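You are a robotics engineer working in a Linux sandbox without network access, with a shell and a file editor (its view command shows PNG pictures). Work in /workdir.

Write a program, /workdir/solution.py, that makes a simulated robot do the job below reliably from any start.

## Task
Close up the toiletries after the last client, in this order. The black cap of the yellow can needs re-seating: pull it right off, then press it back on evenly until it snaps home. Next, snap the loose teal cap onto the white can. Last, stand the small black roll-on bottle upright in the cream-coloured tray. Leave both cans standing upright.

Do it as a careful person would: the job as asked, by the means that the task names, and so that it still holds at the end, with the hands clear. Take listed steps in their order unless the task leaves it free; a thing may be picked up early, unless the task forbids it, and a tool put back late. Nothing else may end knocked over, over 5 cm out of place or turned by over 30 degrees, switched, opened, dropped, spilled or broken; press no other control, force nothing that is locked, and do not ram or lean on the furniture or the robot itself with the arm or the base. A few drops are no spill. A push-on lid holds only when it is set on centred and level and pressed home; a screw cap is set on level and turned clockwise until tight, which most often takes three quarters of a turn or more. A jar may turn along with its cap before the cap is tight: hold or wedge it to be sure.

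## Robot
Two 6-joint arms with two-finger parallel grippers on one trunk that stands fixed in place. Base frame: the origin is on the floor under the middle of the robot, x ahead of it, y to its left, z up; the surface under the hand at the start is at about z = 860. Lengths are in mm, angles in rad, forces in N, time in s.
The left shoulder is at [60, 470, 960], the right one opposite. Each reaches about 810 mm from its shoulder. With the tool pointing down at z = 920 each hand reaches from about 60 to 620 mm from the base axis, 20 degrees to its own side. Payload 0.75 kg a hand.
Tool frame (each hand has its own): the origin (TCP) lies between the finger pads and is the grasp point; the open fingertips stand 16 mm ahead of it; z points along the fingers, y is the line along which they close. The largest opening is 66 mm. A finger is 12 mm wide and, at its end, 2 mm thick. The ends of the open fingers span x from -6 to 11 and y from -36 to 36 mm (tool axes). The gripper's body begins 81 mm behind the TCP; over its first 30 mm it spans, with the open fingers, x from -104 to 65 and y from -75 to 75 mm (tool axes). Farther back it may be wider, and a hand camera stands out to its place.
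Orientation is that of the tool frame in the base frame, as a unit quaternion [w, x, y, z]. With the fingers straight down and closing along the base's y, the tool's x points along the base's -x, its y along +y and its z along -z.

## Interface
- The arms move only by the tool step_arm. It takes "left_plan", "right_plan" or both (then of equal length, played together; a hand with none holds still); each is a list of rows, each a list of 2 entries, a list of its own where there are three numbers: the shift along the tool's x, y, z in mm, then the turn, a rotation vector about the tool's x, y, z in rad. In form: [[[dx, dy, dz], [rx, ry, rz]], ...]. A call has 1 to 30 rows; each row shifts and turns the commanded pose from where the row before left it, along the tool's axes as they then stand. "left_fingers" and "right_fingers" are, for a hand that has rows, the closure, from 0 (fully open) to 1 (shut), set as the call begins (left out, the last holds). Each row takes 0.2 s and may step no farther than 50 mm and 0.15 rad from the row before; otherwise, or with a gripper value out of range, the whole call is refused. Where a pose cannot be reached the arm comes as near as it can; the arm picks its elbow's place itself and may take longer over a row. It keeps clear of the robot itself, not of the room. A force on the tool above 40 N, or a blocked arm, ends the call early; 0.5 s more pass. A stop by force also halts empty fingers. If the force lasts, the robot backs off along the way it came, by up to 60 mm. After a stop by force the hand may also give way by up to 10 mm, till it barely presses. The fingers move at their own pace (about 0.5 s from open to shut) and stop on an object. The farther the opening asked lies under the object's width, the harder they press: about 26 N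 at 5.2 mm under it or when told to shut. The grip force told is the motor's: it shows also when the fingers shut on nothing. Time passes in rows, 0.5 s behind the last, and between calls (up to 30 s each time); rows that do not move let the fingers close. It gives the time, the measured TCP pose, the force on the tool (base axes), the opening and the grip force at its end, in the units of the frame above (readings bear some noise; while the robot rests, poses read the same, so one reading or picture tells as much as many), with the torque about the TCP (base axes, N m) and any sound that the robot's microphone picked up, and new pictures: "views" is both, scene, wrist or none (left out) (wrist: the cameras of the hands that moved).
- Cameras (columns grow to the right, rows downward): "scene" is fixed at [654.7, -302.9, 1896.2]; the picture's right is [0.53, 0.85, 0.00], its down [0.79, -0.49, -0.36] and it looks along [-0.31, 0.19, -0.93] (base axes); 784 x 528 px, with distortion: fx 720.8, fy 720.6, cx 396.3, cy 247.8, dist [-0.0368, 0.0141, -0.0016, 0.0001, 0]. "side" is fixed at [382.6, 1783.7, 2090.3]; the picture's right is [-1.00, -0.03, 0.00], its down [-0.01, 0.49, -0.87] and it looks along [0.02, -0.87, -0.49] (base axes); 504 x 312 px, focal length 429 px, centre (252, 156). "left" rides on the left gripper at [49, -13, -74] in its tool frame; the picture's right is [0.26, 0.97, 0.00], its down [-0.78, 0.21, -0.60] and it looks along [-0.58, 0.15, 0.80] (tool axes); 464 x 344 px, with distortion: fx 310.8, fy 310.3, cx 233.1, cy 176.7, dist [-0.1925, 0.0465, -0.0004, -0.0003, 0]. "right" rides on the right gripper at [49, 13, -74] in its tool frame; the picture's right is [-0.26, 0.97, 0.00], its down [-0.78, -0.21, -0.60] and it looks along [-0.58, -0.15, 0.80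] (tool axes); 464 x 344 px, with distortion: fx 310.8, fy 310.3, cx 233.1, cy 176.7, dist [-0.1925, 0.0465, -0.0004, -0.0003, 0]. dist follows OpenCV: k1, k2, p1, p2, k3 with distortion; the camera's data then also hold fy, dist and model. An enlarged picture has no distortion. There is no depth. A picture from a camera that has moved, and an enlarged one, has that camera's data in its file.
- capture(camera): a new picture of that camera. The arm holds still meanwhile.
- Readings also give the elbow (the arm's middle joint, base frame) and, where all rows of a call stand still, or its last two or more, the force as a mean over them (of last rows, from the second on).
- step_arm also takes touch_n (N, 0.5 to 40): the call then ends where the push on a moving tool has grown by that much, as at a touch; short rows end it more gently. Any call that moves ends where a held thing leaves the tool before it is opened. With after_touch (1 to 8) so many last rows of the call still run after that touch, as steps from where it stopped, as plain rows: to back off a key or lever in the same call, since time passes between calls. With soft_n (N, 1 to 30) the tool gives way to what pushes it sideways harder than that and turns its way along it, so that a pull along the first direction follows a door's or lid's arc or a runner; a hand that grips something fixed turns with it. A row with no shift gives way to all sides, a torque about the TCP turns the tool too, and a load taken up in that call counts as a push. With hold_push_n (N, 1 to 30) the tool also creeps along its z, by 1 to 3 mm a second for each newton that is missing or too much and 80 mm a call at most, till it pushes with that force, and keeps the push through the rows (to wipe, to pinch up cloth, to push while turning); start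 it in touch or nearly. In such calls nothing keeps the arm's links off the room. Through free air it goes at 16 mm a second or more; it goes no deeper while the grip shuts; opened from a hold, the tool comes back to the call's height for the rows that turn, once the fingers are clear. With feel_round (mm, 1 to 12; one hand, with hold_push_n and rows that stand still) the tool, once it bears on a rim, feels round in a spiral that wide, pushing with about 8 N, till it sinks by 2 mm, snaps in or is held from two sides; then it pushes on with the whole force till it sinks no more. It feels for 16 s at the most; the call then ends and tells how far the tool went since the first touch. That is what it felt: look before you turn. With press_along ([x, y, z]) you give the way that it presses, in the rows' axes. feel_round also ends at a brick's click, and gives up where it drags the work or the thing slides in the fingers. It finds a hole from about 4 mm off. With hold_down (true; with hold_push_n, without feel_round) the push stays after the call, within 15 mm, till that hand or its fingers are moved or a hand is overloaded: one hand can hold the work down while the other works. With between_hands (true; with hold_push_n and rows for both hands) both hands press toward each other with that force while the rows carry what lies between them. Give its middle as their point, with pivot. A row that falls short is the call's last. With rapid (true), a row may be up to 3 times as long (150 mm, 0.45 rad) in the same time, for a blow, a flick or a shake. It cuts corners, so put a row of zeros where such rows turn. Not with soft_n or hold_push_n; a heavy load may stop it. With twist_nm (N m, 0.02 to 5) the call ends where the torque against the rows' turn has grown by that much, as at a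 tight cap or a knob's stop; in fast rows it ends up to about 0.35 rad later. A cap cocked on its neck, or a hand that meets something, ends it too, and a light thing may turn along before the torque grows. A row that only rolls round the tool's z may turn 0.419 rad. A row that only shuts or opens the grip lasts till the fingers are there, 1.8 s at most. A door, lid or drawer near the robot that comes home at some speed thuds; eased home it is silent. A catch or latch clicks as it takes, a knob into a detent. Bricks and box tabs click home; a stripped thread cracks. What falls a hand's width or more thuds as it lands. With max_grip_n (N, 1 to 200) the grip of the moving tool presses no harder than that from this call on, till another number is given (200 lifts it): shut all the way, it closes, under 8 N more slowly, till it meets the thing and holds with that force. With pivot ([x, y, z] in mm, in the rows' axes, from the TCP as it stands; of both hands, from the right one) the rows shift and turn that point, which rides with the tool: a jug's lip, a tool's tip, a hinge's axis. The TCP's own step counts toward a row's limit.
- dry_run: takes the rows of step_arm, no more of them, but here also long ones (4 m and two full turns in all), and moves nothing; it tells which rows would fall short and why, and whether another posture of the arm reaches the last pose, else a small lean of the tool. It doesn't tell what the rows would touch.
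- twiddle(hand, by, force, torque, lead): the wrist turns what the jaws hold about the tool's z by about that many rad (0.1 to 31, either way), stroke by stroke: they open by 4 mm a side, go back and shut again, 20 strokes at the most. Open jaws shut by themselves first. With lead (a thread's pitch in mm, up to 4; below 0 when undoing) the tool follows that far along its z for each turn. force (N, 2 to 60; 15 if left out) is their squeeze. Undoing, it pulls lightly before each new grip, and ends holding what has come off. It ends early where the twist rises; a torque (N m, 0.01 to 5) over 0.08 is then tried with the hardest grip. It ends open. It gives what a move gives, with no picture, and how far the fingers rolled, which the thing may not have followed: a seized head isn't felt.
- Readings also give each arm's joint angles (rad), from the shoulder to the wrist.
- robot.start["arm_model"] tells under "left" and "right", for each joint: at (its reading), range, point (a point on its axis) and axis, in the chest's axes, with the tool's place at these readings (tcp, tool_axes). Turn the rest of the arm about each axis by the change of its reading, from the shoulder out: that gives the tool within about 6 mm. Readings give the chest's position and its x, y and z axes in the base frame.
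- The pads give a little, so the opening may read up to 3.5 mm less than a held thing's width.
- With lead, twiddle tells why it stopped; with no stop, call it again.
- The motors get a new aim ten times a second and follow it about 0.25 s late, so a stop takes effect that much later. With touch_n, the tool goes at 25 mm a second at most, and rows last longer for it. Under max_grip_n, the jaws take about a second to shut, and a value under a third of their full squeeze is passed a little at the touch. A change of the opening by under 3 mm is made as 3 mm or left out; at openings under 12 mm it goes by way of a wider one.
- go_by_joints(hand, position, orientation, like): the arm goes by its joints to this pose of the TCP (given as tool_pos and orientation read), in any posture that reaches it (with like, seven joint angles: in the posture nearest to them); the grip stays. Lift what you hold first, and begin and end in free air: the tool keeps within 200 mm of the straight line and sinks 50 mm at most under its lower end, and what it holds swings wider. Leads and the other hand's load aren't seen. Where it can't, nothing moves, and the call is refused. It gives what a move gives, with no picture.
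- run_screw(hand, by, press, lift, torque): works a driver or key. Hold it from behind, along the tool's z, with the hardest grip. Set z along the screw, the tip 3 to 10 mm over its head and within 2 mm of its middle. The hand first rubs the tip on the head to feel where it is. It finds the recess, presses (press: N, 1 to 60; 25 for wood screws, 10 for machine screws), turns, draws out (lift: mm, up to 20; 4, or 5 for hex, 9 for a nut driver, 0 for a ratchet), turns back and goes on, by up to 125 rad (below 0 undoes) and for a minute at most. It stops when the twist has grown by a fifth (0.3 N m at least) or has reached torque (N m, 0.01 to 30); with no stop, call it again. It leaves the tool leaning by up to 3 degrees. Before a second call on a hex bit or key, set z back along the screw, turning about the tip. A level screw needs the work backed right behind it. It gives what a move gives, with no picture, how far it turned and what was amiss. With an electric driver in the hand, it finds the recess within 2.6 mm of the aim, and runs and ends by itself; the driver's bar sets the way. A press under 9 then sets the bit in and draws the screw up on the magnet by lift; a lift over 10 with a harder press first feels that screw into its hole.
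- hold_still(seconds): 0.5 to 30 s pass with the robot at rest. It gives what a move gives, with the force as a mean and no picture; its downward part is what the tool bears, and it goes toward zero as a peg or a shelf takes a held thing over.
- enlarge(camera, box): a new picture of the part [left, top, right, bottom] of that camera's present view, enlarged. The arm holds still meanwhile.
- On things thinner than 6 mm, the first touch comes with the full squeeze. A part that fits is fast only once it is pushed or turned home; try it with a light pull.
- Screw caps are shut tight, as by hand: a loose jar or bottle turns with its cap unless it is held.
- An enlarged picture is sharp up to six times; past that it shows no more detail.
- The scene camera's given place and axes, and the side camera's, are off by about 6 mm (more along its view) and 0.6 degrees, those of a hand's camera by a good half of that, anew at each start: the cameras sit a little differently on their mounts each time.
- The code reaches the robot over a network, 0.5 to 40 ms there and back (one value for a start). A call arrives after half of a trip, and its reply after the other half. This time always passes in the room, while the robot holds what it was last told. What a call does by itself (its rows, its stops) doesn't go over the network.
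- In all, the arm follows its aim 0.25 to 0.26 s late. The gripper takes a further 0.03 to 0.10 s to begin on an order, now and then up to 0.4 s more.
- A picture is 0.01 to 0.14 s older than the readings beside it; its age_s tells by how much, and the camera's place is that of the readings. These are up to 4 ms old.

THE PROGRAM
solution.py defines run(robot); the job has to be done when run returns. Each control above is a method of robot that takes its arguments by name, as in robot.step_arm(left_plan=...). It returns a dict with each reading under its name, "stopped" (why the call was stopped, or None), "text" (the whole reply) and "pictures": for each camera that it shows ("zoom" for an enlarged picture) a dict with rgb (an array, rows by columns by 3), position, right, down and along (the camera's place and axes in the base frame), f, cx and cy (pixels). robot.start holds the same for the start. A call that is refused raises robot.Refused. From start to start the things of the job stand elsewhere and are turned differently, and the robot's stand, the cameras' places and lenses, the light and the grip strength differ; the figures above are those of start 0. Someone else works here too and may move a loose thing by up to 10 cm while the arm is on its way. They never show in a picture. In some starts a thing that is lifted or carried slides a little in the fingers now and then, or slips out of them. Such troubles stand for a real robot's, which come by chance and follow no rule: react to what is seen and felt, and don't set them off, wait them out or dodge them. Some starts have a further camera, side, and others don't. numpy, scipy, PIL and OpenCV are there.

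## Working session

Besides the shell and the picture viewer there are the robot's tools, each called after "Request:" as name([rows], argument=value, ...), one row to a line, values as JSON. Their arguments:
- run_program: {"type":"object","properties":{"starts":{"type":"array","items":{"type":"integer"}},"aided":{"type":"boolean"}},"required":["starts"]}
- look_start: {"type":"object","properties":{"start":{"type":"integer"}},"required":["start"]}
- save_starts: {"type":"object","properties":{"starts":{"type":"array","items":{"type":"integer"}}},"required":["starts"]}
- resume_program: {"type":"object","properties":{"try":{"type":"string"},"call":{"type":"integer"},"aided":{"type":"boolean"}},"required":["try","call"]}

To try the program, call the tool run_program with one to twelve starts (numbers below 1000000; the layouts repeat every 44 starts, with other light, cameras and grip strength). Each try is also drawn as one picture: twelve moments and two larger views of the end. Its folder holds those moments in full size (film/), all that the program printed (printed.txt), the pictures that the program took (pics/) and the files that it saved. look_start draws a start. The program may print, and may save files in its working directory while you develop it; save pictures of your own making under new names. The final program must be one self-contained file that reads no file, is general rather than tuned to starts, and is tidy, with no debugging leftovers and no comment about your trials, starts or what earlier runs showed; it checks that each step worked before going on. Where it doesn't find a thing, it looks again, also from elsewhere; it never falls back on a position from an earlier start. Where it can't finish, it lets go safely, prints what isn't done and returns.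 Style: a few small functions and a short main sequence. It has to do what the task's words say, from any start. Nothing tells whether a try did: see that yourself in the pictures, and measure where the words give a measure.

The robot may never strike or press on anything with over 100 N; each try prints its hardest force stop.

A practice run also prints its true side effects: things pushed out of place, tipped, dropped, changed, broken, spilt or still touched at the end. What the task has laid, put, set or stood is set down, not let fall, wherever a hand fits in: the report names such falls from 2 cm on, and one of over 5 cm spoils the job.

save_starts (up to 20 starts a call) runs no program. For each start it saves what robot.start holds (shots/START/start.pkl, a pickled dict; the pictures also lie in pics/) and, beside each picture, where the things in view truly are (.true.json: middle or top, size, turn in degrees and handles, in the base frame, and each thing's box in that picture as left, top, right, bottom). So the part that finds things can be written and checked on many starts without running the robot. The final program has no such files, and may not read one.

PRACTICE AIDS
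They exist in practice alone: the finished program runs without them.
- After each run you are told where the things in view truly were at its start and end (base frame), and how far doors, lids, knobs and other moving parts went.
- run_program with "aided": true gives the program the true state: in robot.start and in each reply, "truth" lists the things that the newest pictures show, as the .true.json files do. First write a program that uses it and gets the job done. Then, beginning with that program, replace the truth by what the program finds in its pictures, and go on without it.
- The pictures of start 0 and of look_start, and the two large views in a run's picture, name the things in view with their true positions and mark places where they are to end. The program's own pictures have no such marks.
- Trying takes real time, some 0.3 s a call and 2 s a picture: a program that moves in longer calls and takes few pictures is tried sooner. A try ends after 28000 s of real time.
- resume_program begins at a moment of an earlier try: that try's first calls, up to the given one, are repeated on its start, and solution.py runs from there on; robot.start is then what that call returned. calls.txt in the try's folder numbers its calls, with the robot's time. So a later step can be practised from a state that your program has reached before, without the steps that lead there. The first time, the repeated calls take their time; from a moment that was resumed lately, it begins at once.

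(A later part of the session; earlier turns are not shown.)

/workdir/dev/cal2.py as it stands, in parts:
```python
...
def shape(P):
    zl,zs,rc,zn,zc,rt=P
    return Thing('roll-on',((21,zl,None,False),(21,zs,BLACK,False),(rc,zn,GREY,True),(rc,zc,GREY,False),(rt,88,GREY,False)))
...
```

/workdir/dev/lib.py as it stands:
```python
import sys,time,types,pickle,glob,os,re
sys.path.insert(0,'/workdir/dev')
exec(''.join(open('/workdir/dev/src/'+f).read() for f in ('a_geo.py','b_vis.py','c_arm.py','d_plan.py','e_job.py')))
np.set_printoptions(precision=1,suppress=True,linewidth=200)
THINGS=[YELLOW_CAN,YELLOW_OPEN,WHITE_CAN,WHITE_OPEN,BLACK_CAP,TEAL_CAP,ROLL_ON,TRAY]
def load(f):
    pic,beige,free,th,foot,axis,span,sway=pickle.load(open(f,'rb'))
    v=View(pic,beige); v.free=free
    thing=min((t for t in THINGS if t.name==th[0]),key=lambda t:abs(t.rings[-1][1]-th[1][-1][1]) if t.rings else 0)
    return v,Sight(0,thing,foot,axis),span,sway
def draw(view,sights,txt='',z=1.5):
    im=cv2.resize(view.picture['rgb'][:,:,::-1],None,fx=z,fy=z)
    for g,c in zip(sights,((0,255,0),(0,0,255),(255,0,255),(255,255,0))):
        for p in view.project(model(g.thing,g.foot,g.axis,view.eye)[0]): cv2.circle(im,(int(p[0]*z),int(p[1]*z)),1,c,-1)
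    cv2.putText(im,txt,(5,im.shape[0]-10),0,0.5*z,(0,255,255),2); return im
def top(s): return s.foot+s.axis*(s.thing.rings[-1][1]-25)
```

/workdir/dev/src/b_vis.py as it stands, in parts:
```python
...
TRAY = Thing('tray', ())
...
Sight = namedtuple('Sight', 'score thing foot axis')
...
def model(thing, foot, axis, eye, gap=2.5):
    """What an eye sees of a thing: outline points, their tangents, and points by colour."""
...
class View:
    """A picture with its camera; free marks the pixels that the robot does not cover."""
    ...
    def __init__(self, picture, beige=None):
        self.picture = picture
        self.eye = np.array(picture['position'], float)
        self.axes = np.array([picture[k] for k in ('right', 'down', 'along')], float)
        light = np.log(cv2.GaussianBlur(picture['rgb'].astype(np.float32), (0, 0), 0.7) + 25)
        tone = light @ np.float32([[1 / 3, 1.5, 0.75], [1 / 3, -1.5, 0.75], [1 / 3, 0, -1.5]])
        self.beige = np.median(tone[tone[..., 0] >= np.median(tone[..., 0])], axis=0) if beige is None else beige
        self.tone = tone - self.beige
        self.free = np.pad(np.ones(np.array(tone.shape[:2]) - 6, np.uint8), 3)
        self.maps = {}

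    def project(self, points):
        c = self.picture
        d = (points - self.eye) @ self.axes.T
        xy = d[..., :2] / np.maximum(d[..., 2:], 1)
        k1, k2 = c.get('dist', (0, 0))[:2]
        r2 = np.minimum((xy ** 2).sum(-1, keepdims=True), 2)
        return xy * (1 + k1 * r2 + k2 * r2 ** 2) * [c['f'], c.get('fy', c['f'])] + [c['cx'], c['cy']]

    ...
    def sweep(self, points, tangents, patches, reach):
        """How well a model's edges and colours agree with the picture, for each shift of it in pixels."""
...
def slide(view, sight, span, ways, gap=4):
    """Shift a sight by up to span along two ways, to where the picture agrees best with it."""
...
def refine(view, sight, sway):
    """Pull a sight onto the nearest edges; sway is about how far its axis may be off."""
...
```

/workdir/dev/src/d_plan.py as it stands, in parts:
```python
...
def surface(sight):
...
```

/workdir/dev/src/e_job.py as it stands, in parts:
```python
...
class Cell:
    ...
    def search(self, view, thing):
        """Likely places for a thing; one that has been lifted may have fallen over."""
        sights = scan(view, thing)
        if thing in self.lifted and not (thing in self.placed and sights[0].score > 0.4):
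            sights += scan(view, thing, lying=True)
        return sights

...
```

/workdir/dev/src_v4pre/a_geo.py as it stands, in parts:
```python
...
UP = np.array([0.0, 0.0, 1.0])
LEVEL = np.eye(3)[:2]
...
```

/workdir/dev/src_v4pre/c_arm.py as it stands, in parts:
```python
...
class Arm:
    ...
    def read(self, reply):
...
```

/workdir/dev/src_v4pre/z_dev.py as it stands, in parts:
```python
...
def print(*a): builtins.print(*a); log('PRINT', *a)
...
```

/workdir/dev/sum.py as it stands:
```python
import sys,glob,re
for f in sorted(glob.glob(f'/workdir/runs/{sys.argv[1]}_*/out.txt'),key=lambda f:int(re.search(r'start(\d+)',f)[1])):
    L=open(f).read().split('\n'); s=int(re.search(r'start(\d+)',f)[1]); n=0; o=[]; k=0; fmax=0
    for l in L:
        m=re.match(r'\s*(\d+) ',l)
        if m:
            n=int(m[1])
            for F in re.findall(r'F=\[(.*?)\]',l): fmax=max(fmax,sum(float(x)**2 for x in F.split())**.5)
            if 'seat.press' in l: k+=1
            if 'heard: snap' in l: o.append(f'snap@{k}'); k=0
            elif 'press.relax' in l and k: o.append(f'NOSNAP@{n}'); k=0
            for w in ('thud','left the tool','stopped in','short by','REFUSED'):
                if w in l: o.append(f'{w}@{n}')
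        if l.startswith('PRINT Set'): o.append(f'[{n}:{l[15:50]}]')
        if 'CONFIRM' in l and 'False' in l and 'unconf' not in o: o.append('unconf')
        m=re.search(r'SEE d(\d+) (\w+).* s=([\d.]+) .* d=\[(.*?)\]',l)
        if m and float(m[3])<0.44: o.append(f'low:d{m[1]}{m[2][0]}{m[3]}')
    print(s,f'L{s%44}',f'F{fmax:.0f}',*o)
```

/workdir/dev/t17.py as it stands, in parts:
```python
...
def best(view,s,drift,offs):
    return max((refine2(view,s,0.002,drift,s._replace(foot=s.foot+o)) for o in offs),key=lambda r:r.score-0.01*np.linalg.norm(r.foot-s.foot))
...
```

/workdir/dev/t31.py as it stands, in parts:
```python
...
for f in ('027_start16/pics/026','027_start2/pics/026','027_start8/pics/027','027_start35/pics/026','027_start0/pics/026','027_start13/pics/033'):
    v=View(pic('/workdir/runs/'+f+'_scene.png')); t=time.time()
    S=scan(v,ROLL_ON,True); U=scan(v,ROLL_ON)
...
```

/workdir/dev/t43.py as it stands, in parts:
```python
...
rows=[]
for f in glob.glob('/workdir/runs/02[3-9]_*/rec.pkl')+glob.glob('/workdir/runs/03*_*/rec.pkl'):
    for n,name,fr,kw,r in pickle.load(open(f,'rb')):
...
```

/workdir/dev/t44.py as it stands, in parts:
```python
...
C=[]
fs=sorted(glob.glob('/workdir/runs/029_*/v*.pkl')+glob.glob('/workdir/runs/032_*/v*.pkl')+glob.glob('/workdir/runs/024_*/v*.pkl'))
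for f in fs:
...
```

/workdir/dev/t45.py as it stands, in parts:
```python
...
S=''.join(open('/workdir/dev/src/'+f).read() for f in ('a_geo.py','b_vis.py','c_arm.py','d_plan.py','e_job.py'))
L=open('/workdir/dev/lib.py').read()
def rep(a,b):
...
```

Request:
run_program(starts=[145,146,152,1025,1045,1058,1034,1104,1039,1071,59,1101], aided=true)

```text
start 145: the program ran to its end; ended at 218 s after 156 calls; force stops 0; side effects: none; picture: runs/039_start145/film.png
truly, at the start (base frame, mm): mousse can middle [519.0, 43.0, 950.0], turned 108.0 degrees; dry shampoo can middle [512.0, 118.0, 950.0], turned 98.0 degrees; roll on bottle middle [316.0, -317.0, 904.0], turned -90.0 degrees; sorting tray top [532.0, -241.0, 864.0], turned 171.0 degrees; bath sponge middle [400.0, -450.0, 876.0]; mousse cap middle [519.0, 43.0, 1035.0], turned 108.0 degrees; dry shampoo cap middle [390.0, 230.0, 884.0], turned -90.0 degrees; sorting tray middle [532.0, -241.0, 882.0], turned 171.0 degrees; glass cloth middle [652.0, -482.0, 863.0], its own corners [[534.0, -376.0, 863.0], [544.0, -593.0, 863.0], [763.0, -584.0, 863.0], [754.0, -367.0, 863.0]], 100% lying open; rechargeable battery middle [630.0, 88.0, 885.0], turned -90.0 degrees
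truly, at the end (base frame, mm): mousse can middle [518.0, 42.0, 950.0], turned 108.0 degrees; dry shampoo can middle [512.0, 119.0, 950.0], turned 96.0 degrees; roll on bottle middle [539.0, -240.0, 908.0], turned -94.0 degrees; sorting tray top [532.0, -241.0, 864.0], turned 171.0 degrees
truly, parts that move: battery charger switch turns from 0 (shut) to 20 (open) degrees: 0 at the start, 0 to 0 on the way, 0 at the end; wax warmer dial turns from 0 (shut) to 240 (open) degrees: 0 at the start, 0 to 0 on the way, 0 at the end; charger contact spring slides from 0 (shut) to 5 (open) mm: -0 at the start, -0 to -0 on the way, -0 at the end; water flosser switch turns from 0 (shut) to 20 (open) degrees: -0 at the start, -0 to -0 on the way, -0 at the end
All done

start 146: the program ran to its end; ended at 161 s after 118 calls; force stops 0; side effects: none; picture: runs/039_start146/film.png
truly, at the start (base frame, mm): mousse can middle [460.0, -140.0, 950.0], turned 36.0 degrees; dry shampoo can middle [473.0, 3.0, 950.0], turned -63.0 degrees; roll on bottle middle [336.0, -559.0, 904.0], turned 21.0 degrees; sorting tray top [406.0, -310.0, 864.0], turned -177.0 degrees; mousse cap middle [460.0, -140.0, 1035.0], turned 36.0 degrees; sorting tray middle [406.0, -310.0, 882.0], turned -177.0 degrees
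truly, at the end (base frame, mm): mousse can middle [460.0, -140.0, 950.0], turned 36.0 degrees; dry shampoo can middle [474.0, 4.0, 950.0], turned -62.0 degrees; roll on bottle middle [406.0, -297.0, 908.0], turned 64.0 degrees; sorting tray top [406.0, -310.0, 864.0], turned -177.0 degrees; mousse cap middle [460.0, -140.0, 1035.0], turned 36.0 degrees
truly, parts that move: battery charger switch turns from 0 (shut) to 20 (open) degrees: 0 at the start, 0 to 0 on the way, 0 at the end; wax warmer dial turns from 0 (shut) to 240 (open) degrees: 0 at the start, 0 to 0 on the way, 0 at the end; charger contact spring slides from 0 (shut) to 5 (open) mm: -0 at the start, -0 to -0 on the way, -0 at the end; lipstick drawer slides from 0 (shut) to 400 (open) mm: 0 at the start, 0 to 0 on the way, 0 at the end
All done

start 152: the program ran to its end; ended at 330 s after 201 calls; force stops 0; side effects: none; picture: runs/039_start152/film.png
truly, at the start (base frame, mm): mousse can middle [663.0, 47.0, 950.0], turned -26.0 degrees; dry shampoo can middle [650.0, 158.0, 950.0], turned -116.0 degrees; roll on bottle middle [409.0, -408.0, 904.0], turned 127.0 degrees; sorting tray top [639.0, -191.0, 864.0], turned -173.0 degrees; bath sponge middle [500.0, -450.0, 876.0]; dry shampoo cap middle [490.0, 230.0, 884.0], turned -90.0 degrees; mousse cap middle [663.0, 47.0, 1035.0], turned -26.0 degrees
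truly, at the end (base frame, mm): mousse can middle [664.0, 48.0, 950.0], turned -23.0 degrees; dry shampoo can middle [650.0, 157.0, 950.0], turned -116.0 degrees; roll on bottle middle [621.0, -201.0, 908.0], turned 125.0 degrees; sorting tray top [639.0, -191.0, 864.0], turned -173.0 degrees
truly, parts that move: wax warmer dial turns from 0 (shut) to 240 (open) degrees: 0 at the start, 0 to 0 on the way, 0 at the end; battery charger switch turns from 0 (shut) to 20 (open) degrees: 0 at the start, 0 to 0 on the way, 0 at the end; charger contact spring slides from 0 (shut) to 5 (open) mm: -0 at the start, -0 to -0 on the way, -0 at the end; lipstick drawer slides from 0 (shut) to 400 (open) mm: 0 at the start, 0 to 0 on the way, 0 at the end; water flosser switch turns from 0 (shut) to 20 (open) degrees: -0 at the start, -0 to -0 on the way, -0 at the end
All done

start 1025: the program ran to its end; ended at 347 s after 95 calls; force stops 0; side effects: none; picture: runs/039_start1025/film.png
truly, at the start (base frame, mm): mousse can middle [519.0, 43.0, 950.0], turned 108.0 degrees; dry shampoo can middle [512.0, 118.0, 950.0], turned 98.0 degrees; roll on bottle middle [316.0, -317.0, 904.0], turned -90.0 degrees; sorting tray top [532.0, -241.0, 864.0], turned 171.0 degrees; bath sponge middle [400.0, -450.0, 876.0]; mousse cap middle [519.0, 43.0, 1035.0], turned 108.0 degrees; dry shampoo cap middle [390.0, 230.0, 884.0], turned -90.0 degrees; sorting tray middle [532.0, -241.0, 882.0], turned 171.0 degrees; glass cloth middle [652.0, -482.0, 863.0], its own corners [[534.0, -376.0, 863.0], [544.0, -593.0, 863.0], [763.0, -584.0, 863.0], [754.0, -367.0, 863.0]], 100% lying open; rechargeable battery middle [630.0, 88.0, 885.0], turned -90.0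 degrees; rechargeable battery middle [630.0, 24.0, 885.0], turned -90.0 degrees
truly, at the end (base frame, mm): mousse can middle [519.0, 42.0, 950.0], turned 108.0 degrees; dry shampoo can middle [512.0, 118.0, 950.0], turned 98.0 degrees; roll on bottle middle [539.0, -245.0, 908.0], turned -93.0 degrees; sorting tray top [532.0, -241.0, 864.0], turned 171.0 degrees; dry shampoo cap middle [390.0, 230.0, 884.0], turned -90.0 degrees
truly, parts that move: battery charger switch turns from 0 (shut) to 20 (open) degrees: 0 at the start, 0 to 0 on the way, 0 at the end; wax warmer dial turns from 0 (shut) to 240 (open) degrees: 0 at the start, 0 to 0 on the way, 0 at the end; charger contact spring slides from 0 (shut) to 5 (open) mm: -0 at the start, -0 to -0 on the way, -0 at the end; lipstick drawer slides from 0 (shut) to 400 (open) mm: 0 at the start, 0 to 0 on the way, 0 at the end; water flosser switch turns from 0 (shut) to 20 (open) degrees: -0 at the start, -0 to -0 on the way, -0 at the end
Setback: there is no safe way to reach in
Setback: there is no safe way to reach in
Setback: there is no safe way to reach in
Setback: there is no safe way to reach in
Setback: there is no safe way to reach in
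Setback: there is no safe way to reach in
Setback: there is no safe way to reach in
Not done: capping the white can

start 1045: the program ran to its end; ended at 231 s after 171 calls; force stops 0; side effects: none; picture: runs/039_start1045/film.png
truly, at the start (base frame, mm): mousse can middle [469.0, 70.0, 950.0], turned 81.0 degrees; dry shampoo can middle [463.0, 147.0, 950.0], turned -60.0 degrees; roll on bottle middle [380.0, -515.0, 904.0], turned -76.0 degrees; sorting tray top [462.0, -148.0, 864.0], turned 31.0 degrees; bath sponge middle [450.0, -450.0, 876.0]; mousse cap middle [469.0, 70.0, 1035.0], turned 81.0 degrees; dry shampoo cap middle [440.0, 230.0, 884.0], turned -90.0 degrees; sorting tray middle [462.0, -148.0, 882.0], turned 31.0 degrees; glass cloth middle [702.0, -482.0, 863.0], its own corners [[584.0, -376.0, 863.0], [594.0, -593.0, 863.0], [813.0, -584.0, 863.0], [804.0, -367.0, 863.0]], 100% lying open
truly, at the end (base frame, mm): mousse can middle [465.0, 74.0, 950.0], turned 81.0 degrees; dry shampoo can middle [461.0, 149.0, 950.0], turned -61.0 degrees; roll on bottle middle [465.0, -150.0, 908.0], turned -31.0 degrees; sorting tray top [462.0, -148.0, 864.0], turned 31.0 degrees; dry shampoo cap middle [461.0, 149.0, 1035.0], turned -117.0 degrees; mousse cap middle [465.0, 74.0, 1035.0], turned 79.0 degrees
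truly, parts that move: battery charger switch turns from 0 (shut) to 20 (open) degrees: 0 at the start, 0 to 0 on the way, 0 at the end; wax warmer dial turns from 0 (shut) to 240 (open) degrees: 0 at the start, 0 to 0 on the way, 0 at the end; lipstick drawer slides from 0 (shut) to 400 (open) mm: 0 at the start, 0 to 0 on the way, 0 at the end; water flosser switch turns from 0 (shut) to 20 (open) degrees: -0 at the start, -0 to -0 on the way, -0 at the end
All done

start 1058: the program ran to its end; ended at 248 s after 166 calls; force stops 0; side effects: none; picture: runs/039_start1058/film.png
truly, at the start (base frame, mm): mousse can middle [511.0, -78.0, 950.0], turned 68.0 degrees; dry shampoo can middle [506.0, 45.0, 950.0], turned 116.0 degrees; roll on bottle middle [262.0, -512.0, 904.0], turned -151.0 degrees; sorting tray top [496.0, -322.0, 864.0], turned -178.0 degrees; mousse cap middle [511.0, -78.0, 1035.0], turned 68.0 degrees; sorting tray middle [496.0, -322.0, 882.0], turned -178.0 degrees; pumice stone middle [580.0, 590.0, 872.0], turned -75.0 degrees; teal gel nail stand middle [580.0, 350.0, 873.0], turned -90.0 degrees; red gel nail stand middle [630.0, 450.0, 873.0], turned -90.0 degrees; dry shampoo cap middle [390.0, 130.0, 884.0], turned -90.0 degrees; bath sponge middle [400.0, -550.0, 876.0]
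truly, at the end (base frame, mm): mousse can middle [514.0, -79.0, 950.0], turned 69.0 degrees; dry shampoo can middle [503.0, 43.0, 950.0], turned 116.0 degrees; roll on bottle middle [504.0, -324.0, 908.0], turned -62.0 degrees; sorting tray top [496.0, -322.0, 864.0], turned -177.0 degrees
truly, parts that move: battery charger switch turns from 0 (shut) to 20 (open) degrees: 0 at the start, 0 to 0 on the way, 0 at the end; wax warmer dial turns from 0 (shut) to 240 (open) degrees: 0 at the start, 0 to 0 on the way, 0 at the end; charger contact spring slides from 0 (shut) to 5 (open) mm: -0 at the start, -0 to -0 on the way, -0 at the end; water flosser switch turns from 0 (shut) to 20 (open) degrees: -0 at the start, -0 to -0 on the way, -0 at the end
All done

start 1034: the program ran to its end; ended at 148 s after 120 calls; force stops 0; side effects: none; picture: runs/039_start1034/film.png
truly, at the start (base frame, mm): mousse can middle [510.0, -119.0, 950.0], turned -101.0 degrees; dry shampoo can middle [578.0, 163.0, 950.0], turned 92.0 degrees; roll on bottle middle [466.0, -409.0, 904.0], turned 95.0 degrees; sorting tray top [484.0, -282.0, 864.0], turned -90.0 degrees; mousse cap middle [510.0, -119.0, 1035.0], turned -101.0 degrees; sorting tray middle [484.0, -282.0, 882.0], turned -90.0 degrees; dry shampoo cap middle [490.0, 180.0, 884.0], turned -90.0 degrees
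truly, at the end (base frame, mm): mousse can middle [510.0, -119.0, 950.0], turned -101.0 degrees; dry shampoo can middle [578.0, 163.0, 950.0], turned 93.0 degrees; roll on bottle middle [485.0, -279.0, 908.0], turned 52.0 degrees; sorting tray top [484.0, -282.0, 864.0], turned -90.0 degrees
truly, parts that move: battery charger switch turns from 0 (shut) to 20 (open) degrees: 0 at the start, 0 to 0 on the way, 0 at the end; wax warmer dial turns from 0 (shut) to 240 (open) degrees: 0 at the start, 0 to 0 on the way, 0 at the end; water flosser switch turns from 0 (shut) to 20 (open) degrees: -0 at the start, -0 to -0 on the way, -0 at the end
All done

start 1104: the program ran to its end; ended at 158 s after 127 calls; force stops 0; side effects: none; picture: runs/039_start1104/film.png
truly, at the start (base frame, mm): mousse can middle [476.0, 21.0, 950.0], turned 56.0 degrees; dry shampoo can middle [575.0, 84.0, 950.0], turned 6.0 degrees; roll on bottle middle [351.0, -544.0, 904.0], turned 45.0 degrees; sorting tray top [384.0, -277.0, 864.0], turned -103.0 degrees; sorting tray middle [384.0, -277.0, 882.0], turned -103.0 degrees; mousse cap middle [476.0, 21.0, 1035.0], turned 56.0 degrees; dry shampoo cap middle [440.0, 180.0, 884.0], turned -90.0 degrees; bath sponge middle [450.0, -500.0, 876.0]; teal gel nail stand middle [630.0, 400.0, 873.0], turned -90.0 degrees
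truly, at the end (base frame, mm): mousse can middle [477.0, 21.0, 950.0], turned 55.0 degrees; dry shampoo can middle [575.0, 84.0, 950.0], turned 6.0 degrees; roll on bottle middle [385.0, -279.0, 908.0], turned 91.0 degrees; sorting tray top [384.0, -277.0, 864.0], turned -103.0 degrees; sorting tray middle [384.0, -277.0, 882.0], turned -103.0 degrees
truly, parts that move: battery charger switch turns from 0 (shut) to 20 (open) degrees: 0 at the start, 0 to 0 on the way, 0 at the end; wax warmer dial turns from 0 (shut) to 240 (open) degrees: 0 at the start, 0 to 0 on the way, 0 at the end; lipstick drawer slides from 0 (shut) to 400 (open) mm: 0 at the start, 0 to 0 on the way, 0 at the end
All done

start 1039: the program ran to its end; ended at 150 s after 116 calls; force stops 0; side effects: none; picture: runs/039_start1039/film.png
truly, at the start (base frame, mm): mousse can middle [465.0, -92.0, 950.0], turned 23.0 degrees; dry shampoo can middle [535.0, 116.0, 950.0], turned 28.0 degrees; roll on bottle middle [323.0, -507.0, 904.0], turned -84.0 degrees; sorting tray top [418.0, -257.0, 864.0], turned 179.0 degrees; mousse cap middle [465.0, -92.0, 1035.0], turned 23.0 degrees; sorting tray middle [418.0, -257.0, 882.0], turned 179.0 degrees; dry shampoo cap middle [440.0, 180.0, 884.0], turned -90.0 degrees; teal gel nail stand middle [630.0, 400.0, 873.0], turned -90.0 degrees
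truly, at the end (base frame, mm): mousse can middle [467.0, -91.0, 950.0], turned 24.0 degrees; dry shampoo can middle [537.0, 116.0, 950.0], turned 28.0 degrees; roll on bottle middle [421.0, -258.0, 908.0], turned -49.0 degrees; sorting tray top [418.0, -257.0, 864.0], turned 179.0 degrees; mousse cap middle [467.0, -91.0, 1035.0], turned 24.0 degrees
truly, parts that move: wax warmer dial turns from 0 (shut) to 240 (open) degrees: 0 at the start, 0 to 0 on the way, 0 at the end; battery charger switch turns from 0 (shut) to 20 (open) degrees: 0 at the start, 0 to 0 on the way, 0 at the end; lipstick drawer slides from 0 (shut) to 400 (open) mm: 0 at the start, 0 to 0 on the way, 0 at the end; water flosser switch turns from 0 (shut) to 20 (open) degrees: -0 at the start, -0 to -0 on the way, -0 at the end
All done

start 1071: the program ran to its end; ended at 147 s after 118 calls; force stops 0; side effects: none; picture: runs/039_start1071/film.png
truly, at the start (base frame, mm): mousse can middle [546.0, -86.0, 950.0], turned 11.0 degrees; dry shampoo can middle [502.0, 109.0, 950.0], turned 155.0 degrees; roll on bottle middle [299.0, -593.0, 904.0], turned 115.0 degrees; sorting tray top [345.0, -301.0, 864.0], turned 120.0 degrees; mousse cap middle [546.0, -86.0, 1035.0], turned 11.0 degrees; sorting tray middle [345.0, -301.0, 882.0], turned 120.0 degrees; pumice stone middle [580.0, 590.0, 872.0], turned -75.0 degrees; teal gel nail stand middle [580.0, 350.0, 873.0], turned -90.0 degrees; dry shampoo cap middle [390.0, 130.0, 884.0], turned -90.0 degrees; red gel nail stand middle [630.0, 450.0, 873.0], turned -90.0 degrees
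truly, at the end (base frame, mm): mousse can middle [546.0, -87.0, 950.0], turned 11.0 degrees; dry shampoo can middle [501.0, 110.0, 950.0], turned 155.0 degrees; roll on bottle middle [348.0, -305.0, 908.0], turned -162.0 degrees; sorting tray top [345.0, -301.0, 864.0], turned 120.0 degrees; sorting tray middle [345.0, -301.0, 882.0], turned 120.0 degrees
truly, parts that move: wax warmer dial turns from 0 (shut) to 240 (open) degrees: 0 at the start, 0 to 0 on the way, 0 at the end; battery charger switch turns from 0 (shut) to 20 (open) degrees: 0 at the start, 0 to 0 on the way, 0 at the end; charger contact spring slides from 0 (shut) to 5 (open) mm: -0 at the start, -0 to -0 on the way, -0 at the end; water flosser switch turns from 0 (shut) to 20 (open) degrees: -0 at the start, -0 to -0 on the way, -0 at the end
All done

start 59: the program ran to its end; ended at 151 s after 120 calls; force stops 0; side effects: none; picture: runs/039_start59/film.png
truly, at the start (base frame, mm): mousse can middle [546.0, -86.0, 950.0], turned 11.0 degrees; dry shampoo can middle [502.0, 109.0, 950.0], turned 155.0 degrees; roll on bottle middle [299.0, -593.0, 904.0], turned 115.0 degrees; sorting tray top [345.0, -301.0, 864.0], turned 120.0 degrees; mousse cap middle [546.0, -86.0, 1035.0], turned 11.0 degrees; sorting tray middle [345.0, -301.0, 882.0], turned 120.0 degrees; dry shampoo cap middle [390.0, 130.0, 884.0], turned -90.0 degrees; pumice stone middle [580.0, 590.0, 872.0], turned -75.0 degrees; teal gel nail stand middle [580.0, 350.0, 873.0], turned -90.0 degrees; rechargeable battery middle [630.0, -76.0, 885.0], turned -90.0 degrees; red gel nail stand middle [630.0, 450.0, 873.0], turned -90.0 degrees
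truly, at the end (base frame, mm): mousse can middle [545.0, -88.0, 950.0], turned 11.0 degrees; dry shampoo can middle [503.0, 111.0, 950.0], turned 155.0 degrees; roll on bottle middle [344.0, -306.0, 908.0], turned -178.0 degrees; sorting tray top [345.0, -301.0, 864.0], turned 120.0 degrees; sorting tray middle [345.0, -301.0, 882.0], turned 120.0 degrees
truly, parts that move: wax warmer dial turns from 0 (shut) to 240 (open) degrees: 0 at the start, 0 to 0 on the way, 0 at the end; battery charger switch turns from 0 (shut) to 20 (open) degrees: 0 at the start, 0 to 0 on the way, 0 at the end; charger contact spring slides from 0 (shut) to 5 (open) mm: -0 at the start, -0 to -0 on the way, -0 at the end
All done

start 1101: the program ran to its end; ended at 223 s after 152 calls; force stops 0; side effects: roll on bottle was let fall 4 cm into its place; picture: runs/039_start1101/film.png
truly, at the start (base frame, mm): mousse can middle [563.0, -109.0, 950.0], turned 6.0 degrees; dry shampoo can middle [412.0, 149.0, 950.0], turned -72.0 degrees; roll on bottle middle [361.0, -334.0, 904.0], turned -107.0 degrees; sorting tray top [346.0, -145.0, 864.0], turned 47.0 degrees; bath sponge middle [400.0, -450.0, 876.0]; dry shampoo cap middle [390.0, 230.0, 884.0], turned -90.0 degrees; sorting tray middle [346.0, -145.0, 882.0], turned 47.0 degrees; mousse cap middle [563.0, -109.0, 1035.0], turned 6.0 degrees; glass cloth middle [652.0, -482.0, 863.0], its own corners [[534.0, -376.0, 863.0], [544.0, -593.0, 863.0], [763.0, -584.0, 863.0], [754.0, -367.0, 863.0]], 100% lying open; rechargeable battery middle [630.0, 88.0, 885.0], turned -90.0 degrees; rechargeable battery middle [630.0, 24.0, 885.0], turned -90.0 degrees
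truly, at the end (base frame, mm): mousse can middle [563.0, -109.0, 950.0], turned 5.0 degrees; dry shampoo can middle [412.0, 149.0, 950.0], turned -72.0 degrees; roll on bottle middle [325.0, -164.0, 908.0], turned -153.0 degrees; sorting tray top [346.0, -145.0, 864.0], turned 47.0 degrees; dry shampoo cap middle [412.0, 149.0, 1035.0], turned -74.0 degrees; sorting tray middle [346.0, -145.0, 882.0], turned 47.0 degrees
truly, parts that move: battery charger switch turns from 0 (shut) to 20 (open) degrees: 0 at the start, 0 to 0 on the way, 0 at the end; wax warmer dial turns from 0 (shut) to 240 (open) degrees: 0 at the start, 0 to 0 on the way, 0 at the end; water flosser switch turns from 0 (shut) to 20 (open) degrees: -0 at the start, -0 to -0 on the way, -0 at the end; charger contact spring slides from 0 (shut) to 5 (open) mm: -0 at the start, -0 to -0 on the way, -0 at the end
Setback: the roll-on slipped in the fingers
Setback: the roll-on slipped in the fingers
Setback: the roll-on slipped in the fingers
All done
```

```bash
cd /workdir && python3 dev/sum.py 039 | cut -c1-250; grep -n "SURVEY\|CONFIRM\|PLAN" runs/039_start1025/out.txt | sed 's/  */ /g' | cut -c1-170 | head -24
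```

```text
59 L15 F28 snap@4 snap@3
145 L13 F29 snap@3 snap@4
146 L14 F25 snap@2 snap@4
152 L20 F37 snap@4 snap@1
1025 L13 F28 snap@3 [55:there is no safe way to reach in] [55:there is no safe way to reach in] [55:there is no safe way to reach in] [55:there is no safe way to reach in] [55:there is no safe way to reach in] [55:there is no safe way to reach in] [5
1034 L22 F23 snap@2 snap@3
1039 L27 F29 snap@2 snap@4
1045 L33 F34 unconf snap@5 snap@5
1058 L2 F27 snap@3 snap@2
1071 L15 F25 snap@3 snap@3
1101 L1 F31 snap@4 snap@2 left the tool@103 stopped in@103 [103:the roll-on slipped in the fingers] left the tool@125 stopped in@125 [125:the roll-on slipped in the fingers] left the tool@146 [146:the roll-on slipped in the fingers]
1104 L4 F32 unconf snap@3 snap@3
4: CONFIRM scene white can [ 668.7 -384.9 860. ] 0.33 True
5: SURVEY tray [ 532. -231.] 0.72 | roll-on [ 314. -304.] 0.71 | yellow can* [522. 59.] 0.57 | white can* [ 669. -385.] 0.33 |
6: PLAN plan_pull (30.0 (right h100/y49/p12 h176/y-42/p42))
68: CONFIRM scene white can [ 668.7 -384.9 860. ] 0.33 True
69: SURVEY tray [ 532. -231.] 0.72 | roll-on [ 314. -304.] 0.71 | yellow can* [522. 59.] 0.58 | white can* [ 669. -385.] 0.33 |
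70: PLAN plan_slide (-16.0 (right h100/y8/p12 h100/y37/p12))
72: CONFIRM scene white can [ 668.7 -384.9 860. ] 0.33 True
73: SURVEY tray [ 532. -232.] 0.72 | roll-on [ 314. -304.] 0.71 | yellow can* [522. 59.] 0.58 | white can* [ 669. -385.] 0.33 |
74: PLAN plan_slide (-16.0 (right h100/y8/p12 h100/y37/p12))
76: CONFIRM scene white can [ 668.7 -384.9 860. ] 0.33 True
77: SURVEY tray [ 532. -232.] 0.72 | roll-on [ 314. -304.] 0.70 | yellow can* [522. 59.] 0.58 | white can* [ 669. -385.] 0.33 |
78: PLAN plan_slide (-16.0 (right h100/y8/p12 h100/y37/p12))
80: CONFIRM scene white can [ 668.7 -384.9 860. ] 0.33 True
81: SURVEY tray [ 532. -232.] 0.73 | roll-on [ 314. -304.] 0.71 | yellow can* [522. 59.] 0.58 | white can* [ 669. -385.] 0.33 |
82: PLAN plan_slide (-16.0 (right h100/y8/p12 h100/y37/p12))
84: CONFIRM scene white can [ 668.7 -384.9 860. ] 0.33 True
85: SURVEY tray [ 532. -232.] 0.73 | roll-on [ 314. -304.] 0.70 | yellow can* [522. 59.] 0.58 | white can* [ 669. -385.] 0.33 |
86: PLAN plan_slide (-16.0 (right h100/y8/p12 h100/y37/p12))
88: CONFIRM scene white can [ 668.7 -384.9 860. ] 0.33 True
89: SURVEY tray [ 532. -232.] 0.73 | roll-on [ 314. -304.] 0.70 | yellow can* [522. 59.] 0.58 | white can* [ 669. -385.] 0.33 |
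90: PLAN plan_slide (-16.0 (right h100/y8/p12 h100/y37/p12))
92: CONFIRM scene white can [ 668.7 -384.9 860. ] 0.33 True
93: SURVEY tray [ 532. -231.] 0.73 | roll-on [ 314. -304.] 0.71 | yellow can* [522. 59.] 0.58 | white can* [ 669. -385.] 0.33 |
94: PLAN plan_slide (-16.0 (right h100/y8/p12 h100/y37/p12))
```

```bash
cd /workdir && n=$(grep -n "slipped" runs/039_start1101/out.txt | head -1 | cut -d: -f1); sed -n "$((n-9)),\$p" runs/039_start1101/out.txt | sed 's/  */ /g; s/_[gj]\.//; s/ q5=[-0-9.]*//; s/\. / /g; s/\.\]/]/g' | cut -c1-200 | head -90
```

```text
 SEE d26 roll-on s=0.54 top=[ 357 -332.2 921.5] d=[2.2 1.7 2 ] tilt=[-0.2 3.7]
 97 glide t=125 r [ 347.6 -342.5 902.2] F=[-12 -5 0] w=65.9 e=[-1.1 -0.4 -0.3] r=0.3
 SEE d27 roll-on s=0.52 top=[ 360 -331.6 922.2] d=[3 0.6 0.7] tilt=[-0.2 3.7]
 99 glide t=126 r [ 360.5 -333 901.7] F=[-12 -6 -0] w=65.9 e=[ 0.4 -0 0.5] r=0.1
100 grasp.fingers t=128 r [ 362.3 -332 901.5] F=[-11 -4 -0] w=39.8
101 glide t=128 r [ 360.7 -331.3 915.6] F=[ 1 0 -13] w=39.8 e=[-1.6 0.7 -3.9] r=0.9
 TRUE Ro(361,-332,z874,t1)
 SEE d28 roll-on s=0.52 top=[ 363 -329 934.8] d=[ 4.4 1.9 -1.5] tilt=[0.3 3.3]
103 glide t=131 r [ 361.2 -331.3 973 ] F=[-2 -1 -1] w=23.8 stopped in row 4 (right hand): the held thing left the tool; the commanded pose is now the measured one
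PRINT Setback: the roll-on slipped in the fingers
104 glide t=132 r [ 364 -329.4 969.6] F=[1 0 7] w=23.8 e=[2.8 1.9 6.6] r=1.5
105 glide t=133 r [ 365.7 -328.7 963.5] F=[ 4 2 13] w=23.8 e=[ 4.5 2.6 10.5] r=2.3
106 glide t=134 r [ 369.6 -325.7 963.1] F=[ 5 3 27] w=23.8 e=[ 8.4 5.6 20.1] r=4.3
107 release.relax t=135 r [ 371.3 -326.1 963.4] F=[ 7 3 -2] w=23.8
108 release.fingers t=136 r [ 371.7 -326.2 963.8] F=[ 7 3 -3] w=65.9
109 glide t=138 r [ 351.4 -341.7 1033.2] F=[ 1 1 -10] w=65.9 e=[ 0.9 -0.4 4.4] r=1.2
110 jump t=139 r [ 351.4 -342.5 1148.4] F=[-11 -2 -11] w=65.9 e=[ 0 -0.8 -1.6]
111 jump t=141 r [ 61.1 -184.8 1149.6] F=[ 1 -13 -13] w=65.9 e=[ 1.1 0.2 -0.4]
 TRUE Ro(363,-330,z860,t0)
 SURVEY tray [ 346 -140] 0.72 | white can* [408 154] 0.60 | yellow can* [ 559 -104] 0.59 | roll-on [ 360 -324] 0.42 |
 PLAN plan_transfer (26.9 (right h42/y56/p70 h42/y49/p70))
 PLAN plan_transfer (26.9 (right h42/y56/p70 h42/y49/p70))
113 jump t=160 r [ 311.5 -398.7 1049.7] F=[13 2 7] w=65.9 e=[ 1.7 -0.5 -0.3]
114 jump t=161 r [ 311.6 -399.5 933.8] F=[ 0 -1 8] w=65.9 e=[ 1.8 -1.3 1.8]
 SEE d29 roll-on s=0.54 top=[ 360.1 -327.1 917 ] d=[ 0 -3.6 -6 ] tilt=[-1.6 1.9]
116 glide t=164 r [ 336.7 -365.5 908.7] F=[-12 -5 -0] w=65.9 e=[ 1.2 -0.3 0.7] r=0.1
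 SEE d30 roll-on s=0.53 top=[ 360.7 -327.1 919.6] d=[0.6 0.1 2.6] tilt=[-1.7 2.1]
118 glide t=165 r [ 355.3 -337.3 899.9] F=[-12 -5 -0] w=65.9 e=[ 0.7 0.5 -0.7] r=0.3
 SEE d31 roll-on s=0.54 top=[ 362.1 -327.1 921.3] d=[ 1.4 -0.1 1.7] tilt=[-1.7 2.2]
120 glide t=166 r [ 360.9 -328.7 899.9] F=[-12 -6 -2] w=65.9 e=[-1.9 -0.8 -0.4] r=0.5
121 glide t=167 r [ 363 -327.6 900.7] F=[-12 -5 0] w=65.9 e=[0.2 0.3 0.4] r=0.3
122 grasp.fingers t=169 r [ 365.3 -327.4 901.3] F=[-10 -5 0] w=39.8
123 glide t=170 r [ 363.6 -328.9 915.6] F=[ 0 -2 -13] w=39.8 e=[-1.7 -1.5 -3.7] r=0.5
 TRUE Ro(363,-332,z874,t1)
 SEE d32 roll-on s=0.57 top=[ 362.5 -329.3 936 ] d=[ 2 -0.8 0.3] tilt=[-1.6 2.9]
125 glide t=172 r [ 362.5 -329.2 969.8] F=[ 0 -1 -2] w=23.8 stopped in row 4 (right hand): the held thing left the tool; the commanded pose is now the measured one
PRINT Setback: the roll-on slipped in the fingers
126 glide t=172 r [ 366.1 -328.2 966.8] F=[ 4 -0 7] w=23.8 e=[3.6 1 7 ] r=1.6
127 glide t=174 r [ 368.2 -326 962 ] F=[ 5 4 14] w=23.8 e=[ 5.7 3.2 12.2] r=2.7
128 release.relax t=174 r [ 368.2 -325.7 962.1] F=[ 1 -1 -9] w=23.8
129 release.fingers t=176 r [ 369 -325.6 963.9] F=[ 5 2 -4] w=65.9
130 glide t=177 r [ 350.7 -343.3 1034 ] F=[ 1 2 -11] w=65.9 e=[0.6 0.3 5.1] r=0.9
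131 jump t=179 r [ 350.7 -344.4 1148.2] F=[-10 -4 -12] w=65.9 e=[ 0 -1.1 -1.8]
132 jump t=181 r [ 60.4 -184.6 1149.5] F=[ 0 -11 -11] w=65.9 e=[ 0.4 0.4 -0.5]
 TRUE Ro(368,-329,z860,t0)
 SURVEY tray [ 345 -140] 0.72 | white can* [408 154] 0.60 | yellow can* [ 559 -104] 0.59 | roll-on [ 365 -322] 0.43 |
 PLAN plan_transfer (26.9 (right h42/y56/p70 h42/y49/p70))
 PLAN plan_transfer (26.9 (right h42/y56/p70 h42/y49/p70))
134 jump t=204 r [ 315.9 -396.3 1049.3] F=[13 2 7] w=65.9 e=[ 1.2 -0.1 -0.7]
135 jump t=205 r [ 316.3 -397.3 933 ] F=[ 1 -1 9] w=65.9 e=[ 1.6 -1.1 1 ]
 SEE d33 roll-on s=0.53 top=[ 361.4 -329.7 918.2] d=[-3.7 -8.1 -4.8] tilt=[0.1 3.6]
137 glide t=208 r [ 336.4 -369.6 909.4] F=[-12 -5 -0] w=65.9 e=[ 0.3 -1.2 0.1] r=0.3
 SEE d34 roll-on s=0.53 top=[ 363.6 -328.3 920.4] d=[2.2 1.5 2.2] tilt=[0 3.7]
139 glide t=210 r [ 356.6 -339.3 900.7] F=[-13 -6 0] w=65.9 e=[-0.2 0.3 -0.8] r=0.2
 SEE d35 roll-on s=0.50 top=[ 365.4 -327.8 921.8] d=[1.8 0.5 1.3] tilt=[0 3.7]
141 glide t=211 r [ 364 -329.3 899.9] F=[-13 -6 -2] w=65.9 e=[-1.4 -0.2 -0.9] r=0.5
142 grasp.fingers t=212 r [ 364.2 -328.3 899.5] F=[-13 -5 -0] w=39.4
143 glide t=213 r [ 363.4 -328 914.5] F=[ 1 1 -13] w=39.4 e=[-0.8 0.3 -3 ] r=0.7
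 TRUE Ro(365,-327,z875,t1)
 SEE d36 roll-on s=0.59 top=[ 365.3 -324.2 936.8] d=[0.6 3.2 0.1] tilt=[-0.8 2.5]
145 glide t=215 r [ 363.3 -327.9 969.5] F=[ 0 0 -12] w=39.4 e=[-0.1 0.1 -0 ] r=0.0
146 jump t=217 r [ 342.8 -150.1 971.8] F=[4 5 3] w=0.0 stopped (right hand): the held thing left the tool; the commanded pose is now the measured one
PRINT Setback: the roll-on slipped in the fingers
147 release.relax t=218 r [ 342.8 -149.6 971.9] F=[ 3 5 -2] w=0.0
148 release.fingers t=219 r [ 343.3 -148.9 972.7] F=[-0 1 -6] w=65.5
149 glide t=221 r [ 330.3 -161.2 1045.2] F=[ 0 0 -9] w=65.5 e=[ 0.2 -0.1 4.8] r=0.9
150 jump t=222 r [ 329.9 -160.5 1147.2] F=[-11 -14 -14] w=65.5 e=[-0.4 0.7 -2.8]
151 jump t=223 r [ 61 -182.8 1148.3] F=[ 1 14 11] w=65.5 e=[ 1 2.2 -1.7]
 TRUE Ro(325,-164,z864,t0)
 SURVEY tray [ 345 -140] 0.63 | white can* [408 154] 0.60 | yellow can* [ 559 -104] 0.60 | roll-on [ 324 -158] 0.49 |
PRINT All done
cpu 96
```

```bash
cd /workdir && cat > dev/t48.py <<'E'
exec(open('/workdir/dev/lib.py').read())
import json
from PIL import Image
def pic(f):
    j=json.load(open(f[:-4]+'.json')); j['rgb']=np.array(Image.open(f).convert('RGB')); return j
rows=[]
for d in sorted(glob.glob('/workdir/runs/029_*')+glob.glob('/workdir/runs/03*_*')+glob.glob('/workdir/runs/024_*')):
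    if not os.path.exists(d+'/out.txt'): continue
    Z=sorted(glob.glob(d+'/pics/*_zoom.png')); ALL=sorted(glob.glob(d+'/pics/*.png'))
    L=[l for l in open(d+'/out.txt') if re.search(r'CONFIRM scene',l)]
    done=set()
    for l in L:
        m=re.search(r'CONFIRM scene (.*?) \[(.*?)\] ([\d.]+) (\w+)',l); name=m[1]; foot=np.array(m[2].split(),float)
        key=(name,tuple((foot/15).round()))
        if key in done or foot[2]>861: continue
        done.add(key); best=None
        for z in Z:
            sc=[a for a in ALL if a<z and a.endswith('scene.png')][-1]
            p=pic(z); 
            for th in THINGS:
                if th.name!=name or th is TRAY: continue
                v=View(p,np.zeros(3,'f')); uv=v.project(surface(Sight(0,th,foot,UP))).mean(0)
                if np.linalg.norm(uv-np.array(p['rgb'].shape[1::-1])/2)>(12 if best else 150): continue
                v=View(p,View(pic(sc)).beige); s=slide(v,Sight(0,th,foot,UP),10,LEVEL,2)
                pts,tan,pa=model(*s[1:],v.eye,2); e,c=v.sweep(pts,tan,pa,0)
                if not best or s.score>best[0]: best=(round(s.score,2),round(e.item(),2),round(np.ravel(c)[0],2),len(th.rings),round(refine(v,s,0.003).score,2))
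            if best: break
        print(d[14:].replace('_start','/'),name,foot[:2].round(),m[3],m[4],best)
E
python3 dev/t48.py | grep -v "tray" | sed 's/np.float32//g' | head -70
```

```text
024/45 white can [407. 141.] 0.39 True (0.47, 0.57, (0.61), 5, 0.64)
024/68 roll-on [283. 182.] 0.21 False (0.19, 0.23, (0.62), 5, 0.24)
024/68 roll-on [ 283. -323.] 0.21 False (0.09, 0.11, (0.6), 5, 0.14)
024/68 roll-on [293. 182.] 0.22 False (0.19, 0.23, (0.62), 5, 0.25)
024/68 roll-on [174. 516.] 0.20 False (0.19, 0.24, (0.6), 5, 0.27)
029/89 white can [412. 157.] 0.38 True (0.41, 0.58, (0.51), 5, 0.63)
029/91 white can [528. 104.] 0.40 True (0.48, 0.48, (0.77), 5, 0.59)
029/98 roll-on [ 259. -371.] 0.33 True (0.43, 0.52, (0.63), 5, 0.56)
030/100 white can [ 732. -257.] 0.25 False (0.19, 0.2, (0.74), 5, 0.25)
030/100 white can [ 543. -248.] 0.24 False (0.22, 0.26, (0.65), 5, 0.27)
030/100 white can [ 566. -245.] 0.24 False (0.09, 0.27, (0.12), 5, 0.29)
030/100 white can [ 531. -249.] 0.24 False (0.09, 0.27, (0.12), 5, 0.28)
030/100 white can [ 553. -246.] 0.23 False (0.09, 0.28, (0.12), 5, 0.29)
030/100 white can [631. -62.] 0.23 False (0.08, 0.19, (0.16), 5, 0.34)
030/100 white can [ 585. -244.] 0.24 False (0.09, 0.27, (0.13), 5, 0.28)
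030/101 white can [494. 121.] 0.31 False (0.27, 0.35, (0.61), 5, 0.46)
030/101 white can [ 506. -525.] 0.25 False None
030/101 white can [ 802. -124.] 0.24 False (0.15, 0.16, (0.59), 5, 0.21)
030/101 white can [402. 169.] 0.21 False (0.16, 0.2, (0.64), 5, 0.22)
030/104 roll-on [ 327. -449.] 0.40 True (0.55, 0.56, (0.79), 5, 0.6)
030/105 roll-on [ 532. -398.] 0.37 True (0.47, 0.56, (0.64), 5, 0.59)
031/100 white can [568.  55.] 0.40 True (0.49, 0.55, (0.69), 5, 0.63)
031/108 white can [607. 269.] 0.39 True (0.43, 0.48, (0.71), 5, 0.58)
031/113 roll-on [ 417. -399.] 0.36 True (0.52, 0.55, (0.76), 5, 0.58)
031/113 white can [462.  52.] 0.40 True (0.51, 0.59, (0.66), 5, 0.63)
032/145 white can [523. 112.] 0.33 True (0.36, 0.44, (0.61), 5, 0.52)
032/146 roll-on [ 347. -573.] 0.29 True (0.34, 0.54, (0.44), 5, 0.56)
032/146 roll-on [ 404. -309.] 0.30 True (0.01, 0.03, (0.0), 5, 0.1)
032/149 roll-on [ 521. -414.] 0.38 True (0.48, 0.54, (0.68), 5, 0.56)
032/150 white can [553.  49.] 0.36 True (0.5, 0.55, (0.7), 5, 0.6)
032/151 roll-on [ 304. -421.] 0.34 True (0.41, 0.56, (0.54), 5, 0.58)
032/151 roll-on [ 384. -246.] 0.32 True (0.44, 0.58, (0.56), 5, 0.6)
032/152 white can [651. 163.] 0.38 True (0.39, 0.44, (0.68), 5, 0.54)
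032/153 roll-on [ 378. -480.] 0.40 True (0.5, 0.56, (0.69), 5, 0.59)
032/153 roll-on [ 400. -291.] 0.37 True (0.49, 0.57, (0.66), 5, 0.59)
039/1025 white can [ 669. -385.] 0.33 True (0.32, 0.29, (0.89), 5, 0.3)
039/1034 roll-on [ 463. -409.] 0.40 True (0.54, 0.56, (0.76), 5, 0.6)
039/1045 white can [453. 162.] 0.25 False (0.27, 0.38, (0.52), 5, 0.44)
039/1045 teal cap [430. 243.] 0.38 True (0.42, 0.5, (0.64), 3, 0.49)
039/1045 white can [719. 228.] 0.21 False (0.05, 0.19, (0.09), 5, 0.23)
039/1058 roll-on [ 260. -508.] 0.38 True (0.46, 0.51, (0.7), 5, 0.56)
039/1058 teal cap [386. 132.] 0.36 True (0.5, 0.67, (0.55), 3, 0.67)
039/1058 roll-on [ 499. -322.] 0.39 True (0.51, 0.61, (0.62), 5, 0.62)
039/1071 white can [492. 112.] 0.38 True (0.48, 0.57, (0.64), 5, 0.64)
039/1104 white can [573.  83.] 0.38 True (0.38, 0.64, (0.41), 5, 0.66)
039/145 white can [523. 112.] 0.33 True (0.36, 0.44, (0.61), 5, 0.52)
039/146 roll-on [ 347. -573.] 0.29 True (0.36, 0.54, (0.46), 5, 0.55)
039/146 roll-on [ 410. -310.] 0.31 True (0.41, 0.57, (0.52), 5, 0.61)
039/152 white can [651. 163.] 0.38 True (0.39, 0.44, (0.68), 5, 0.54)
```

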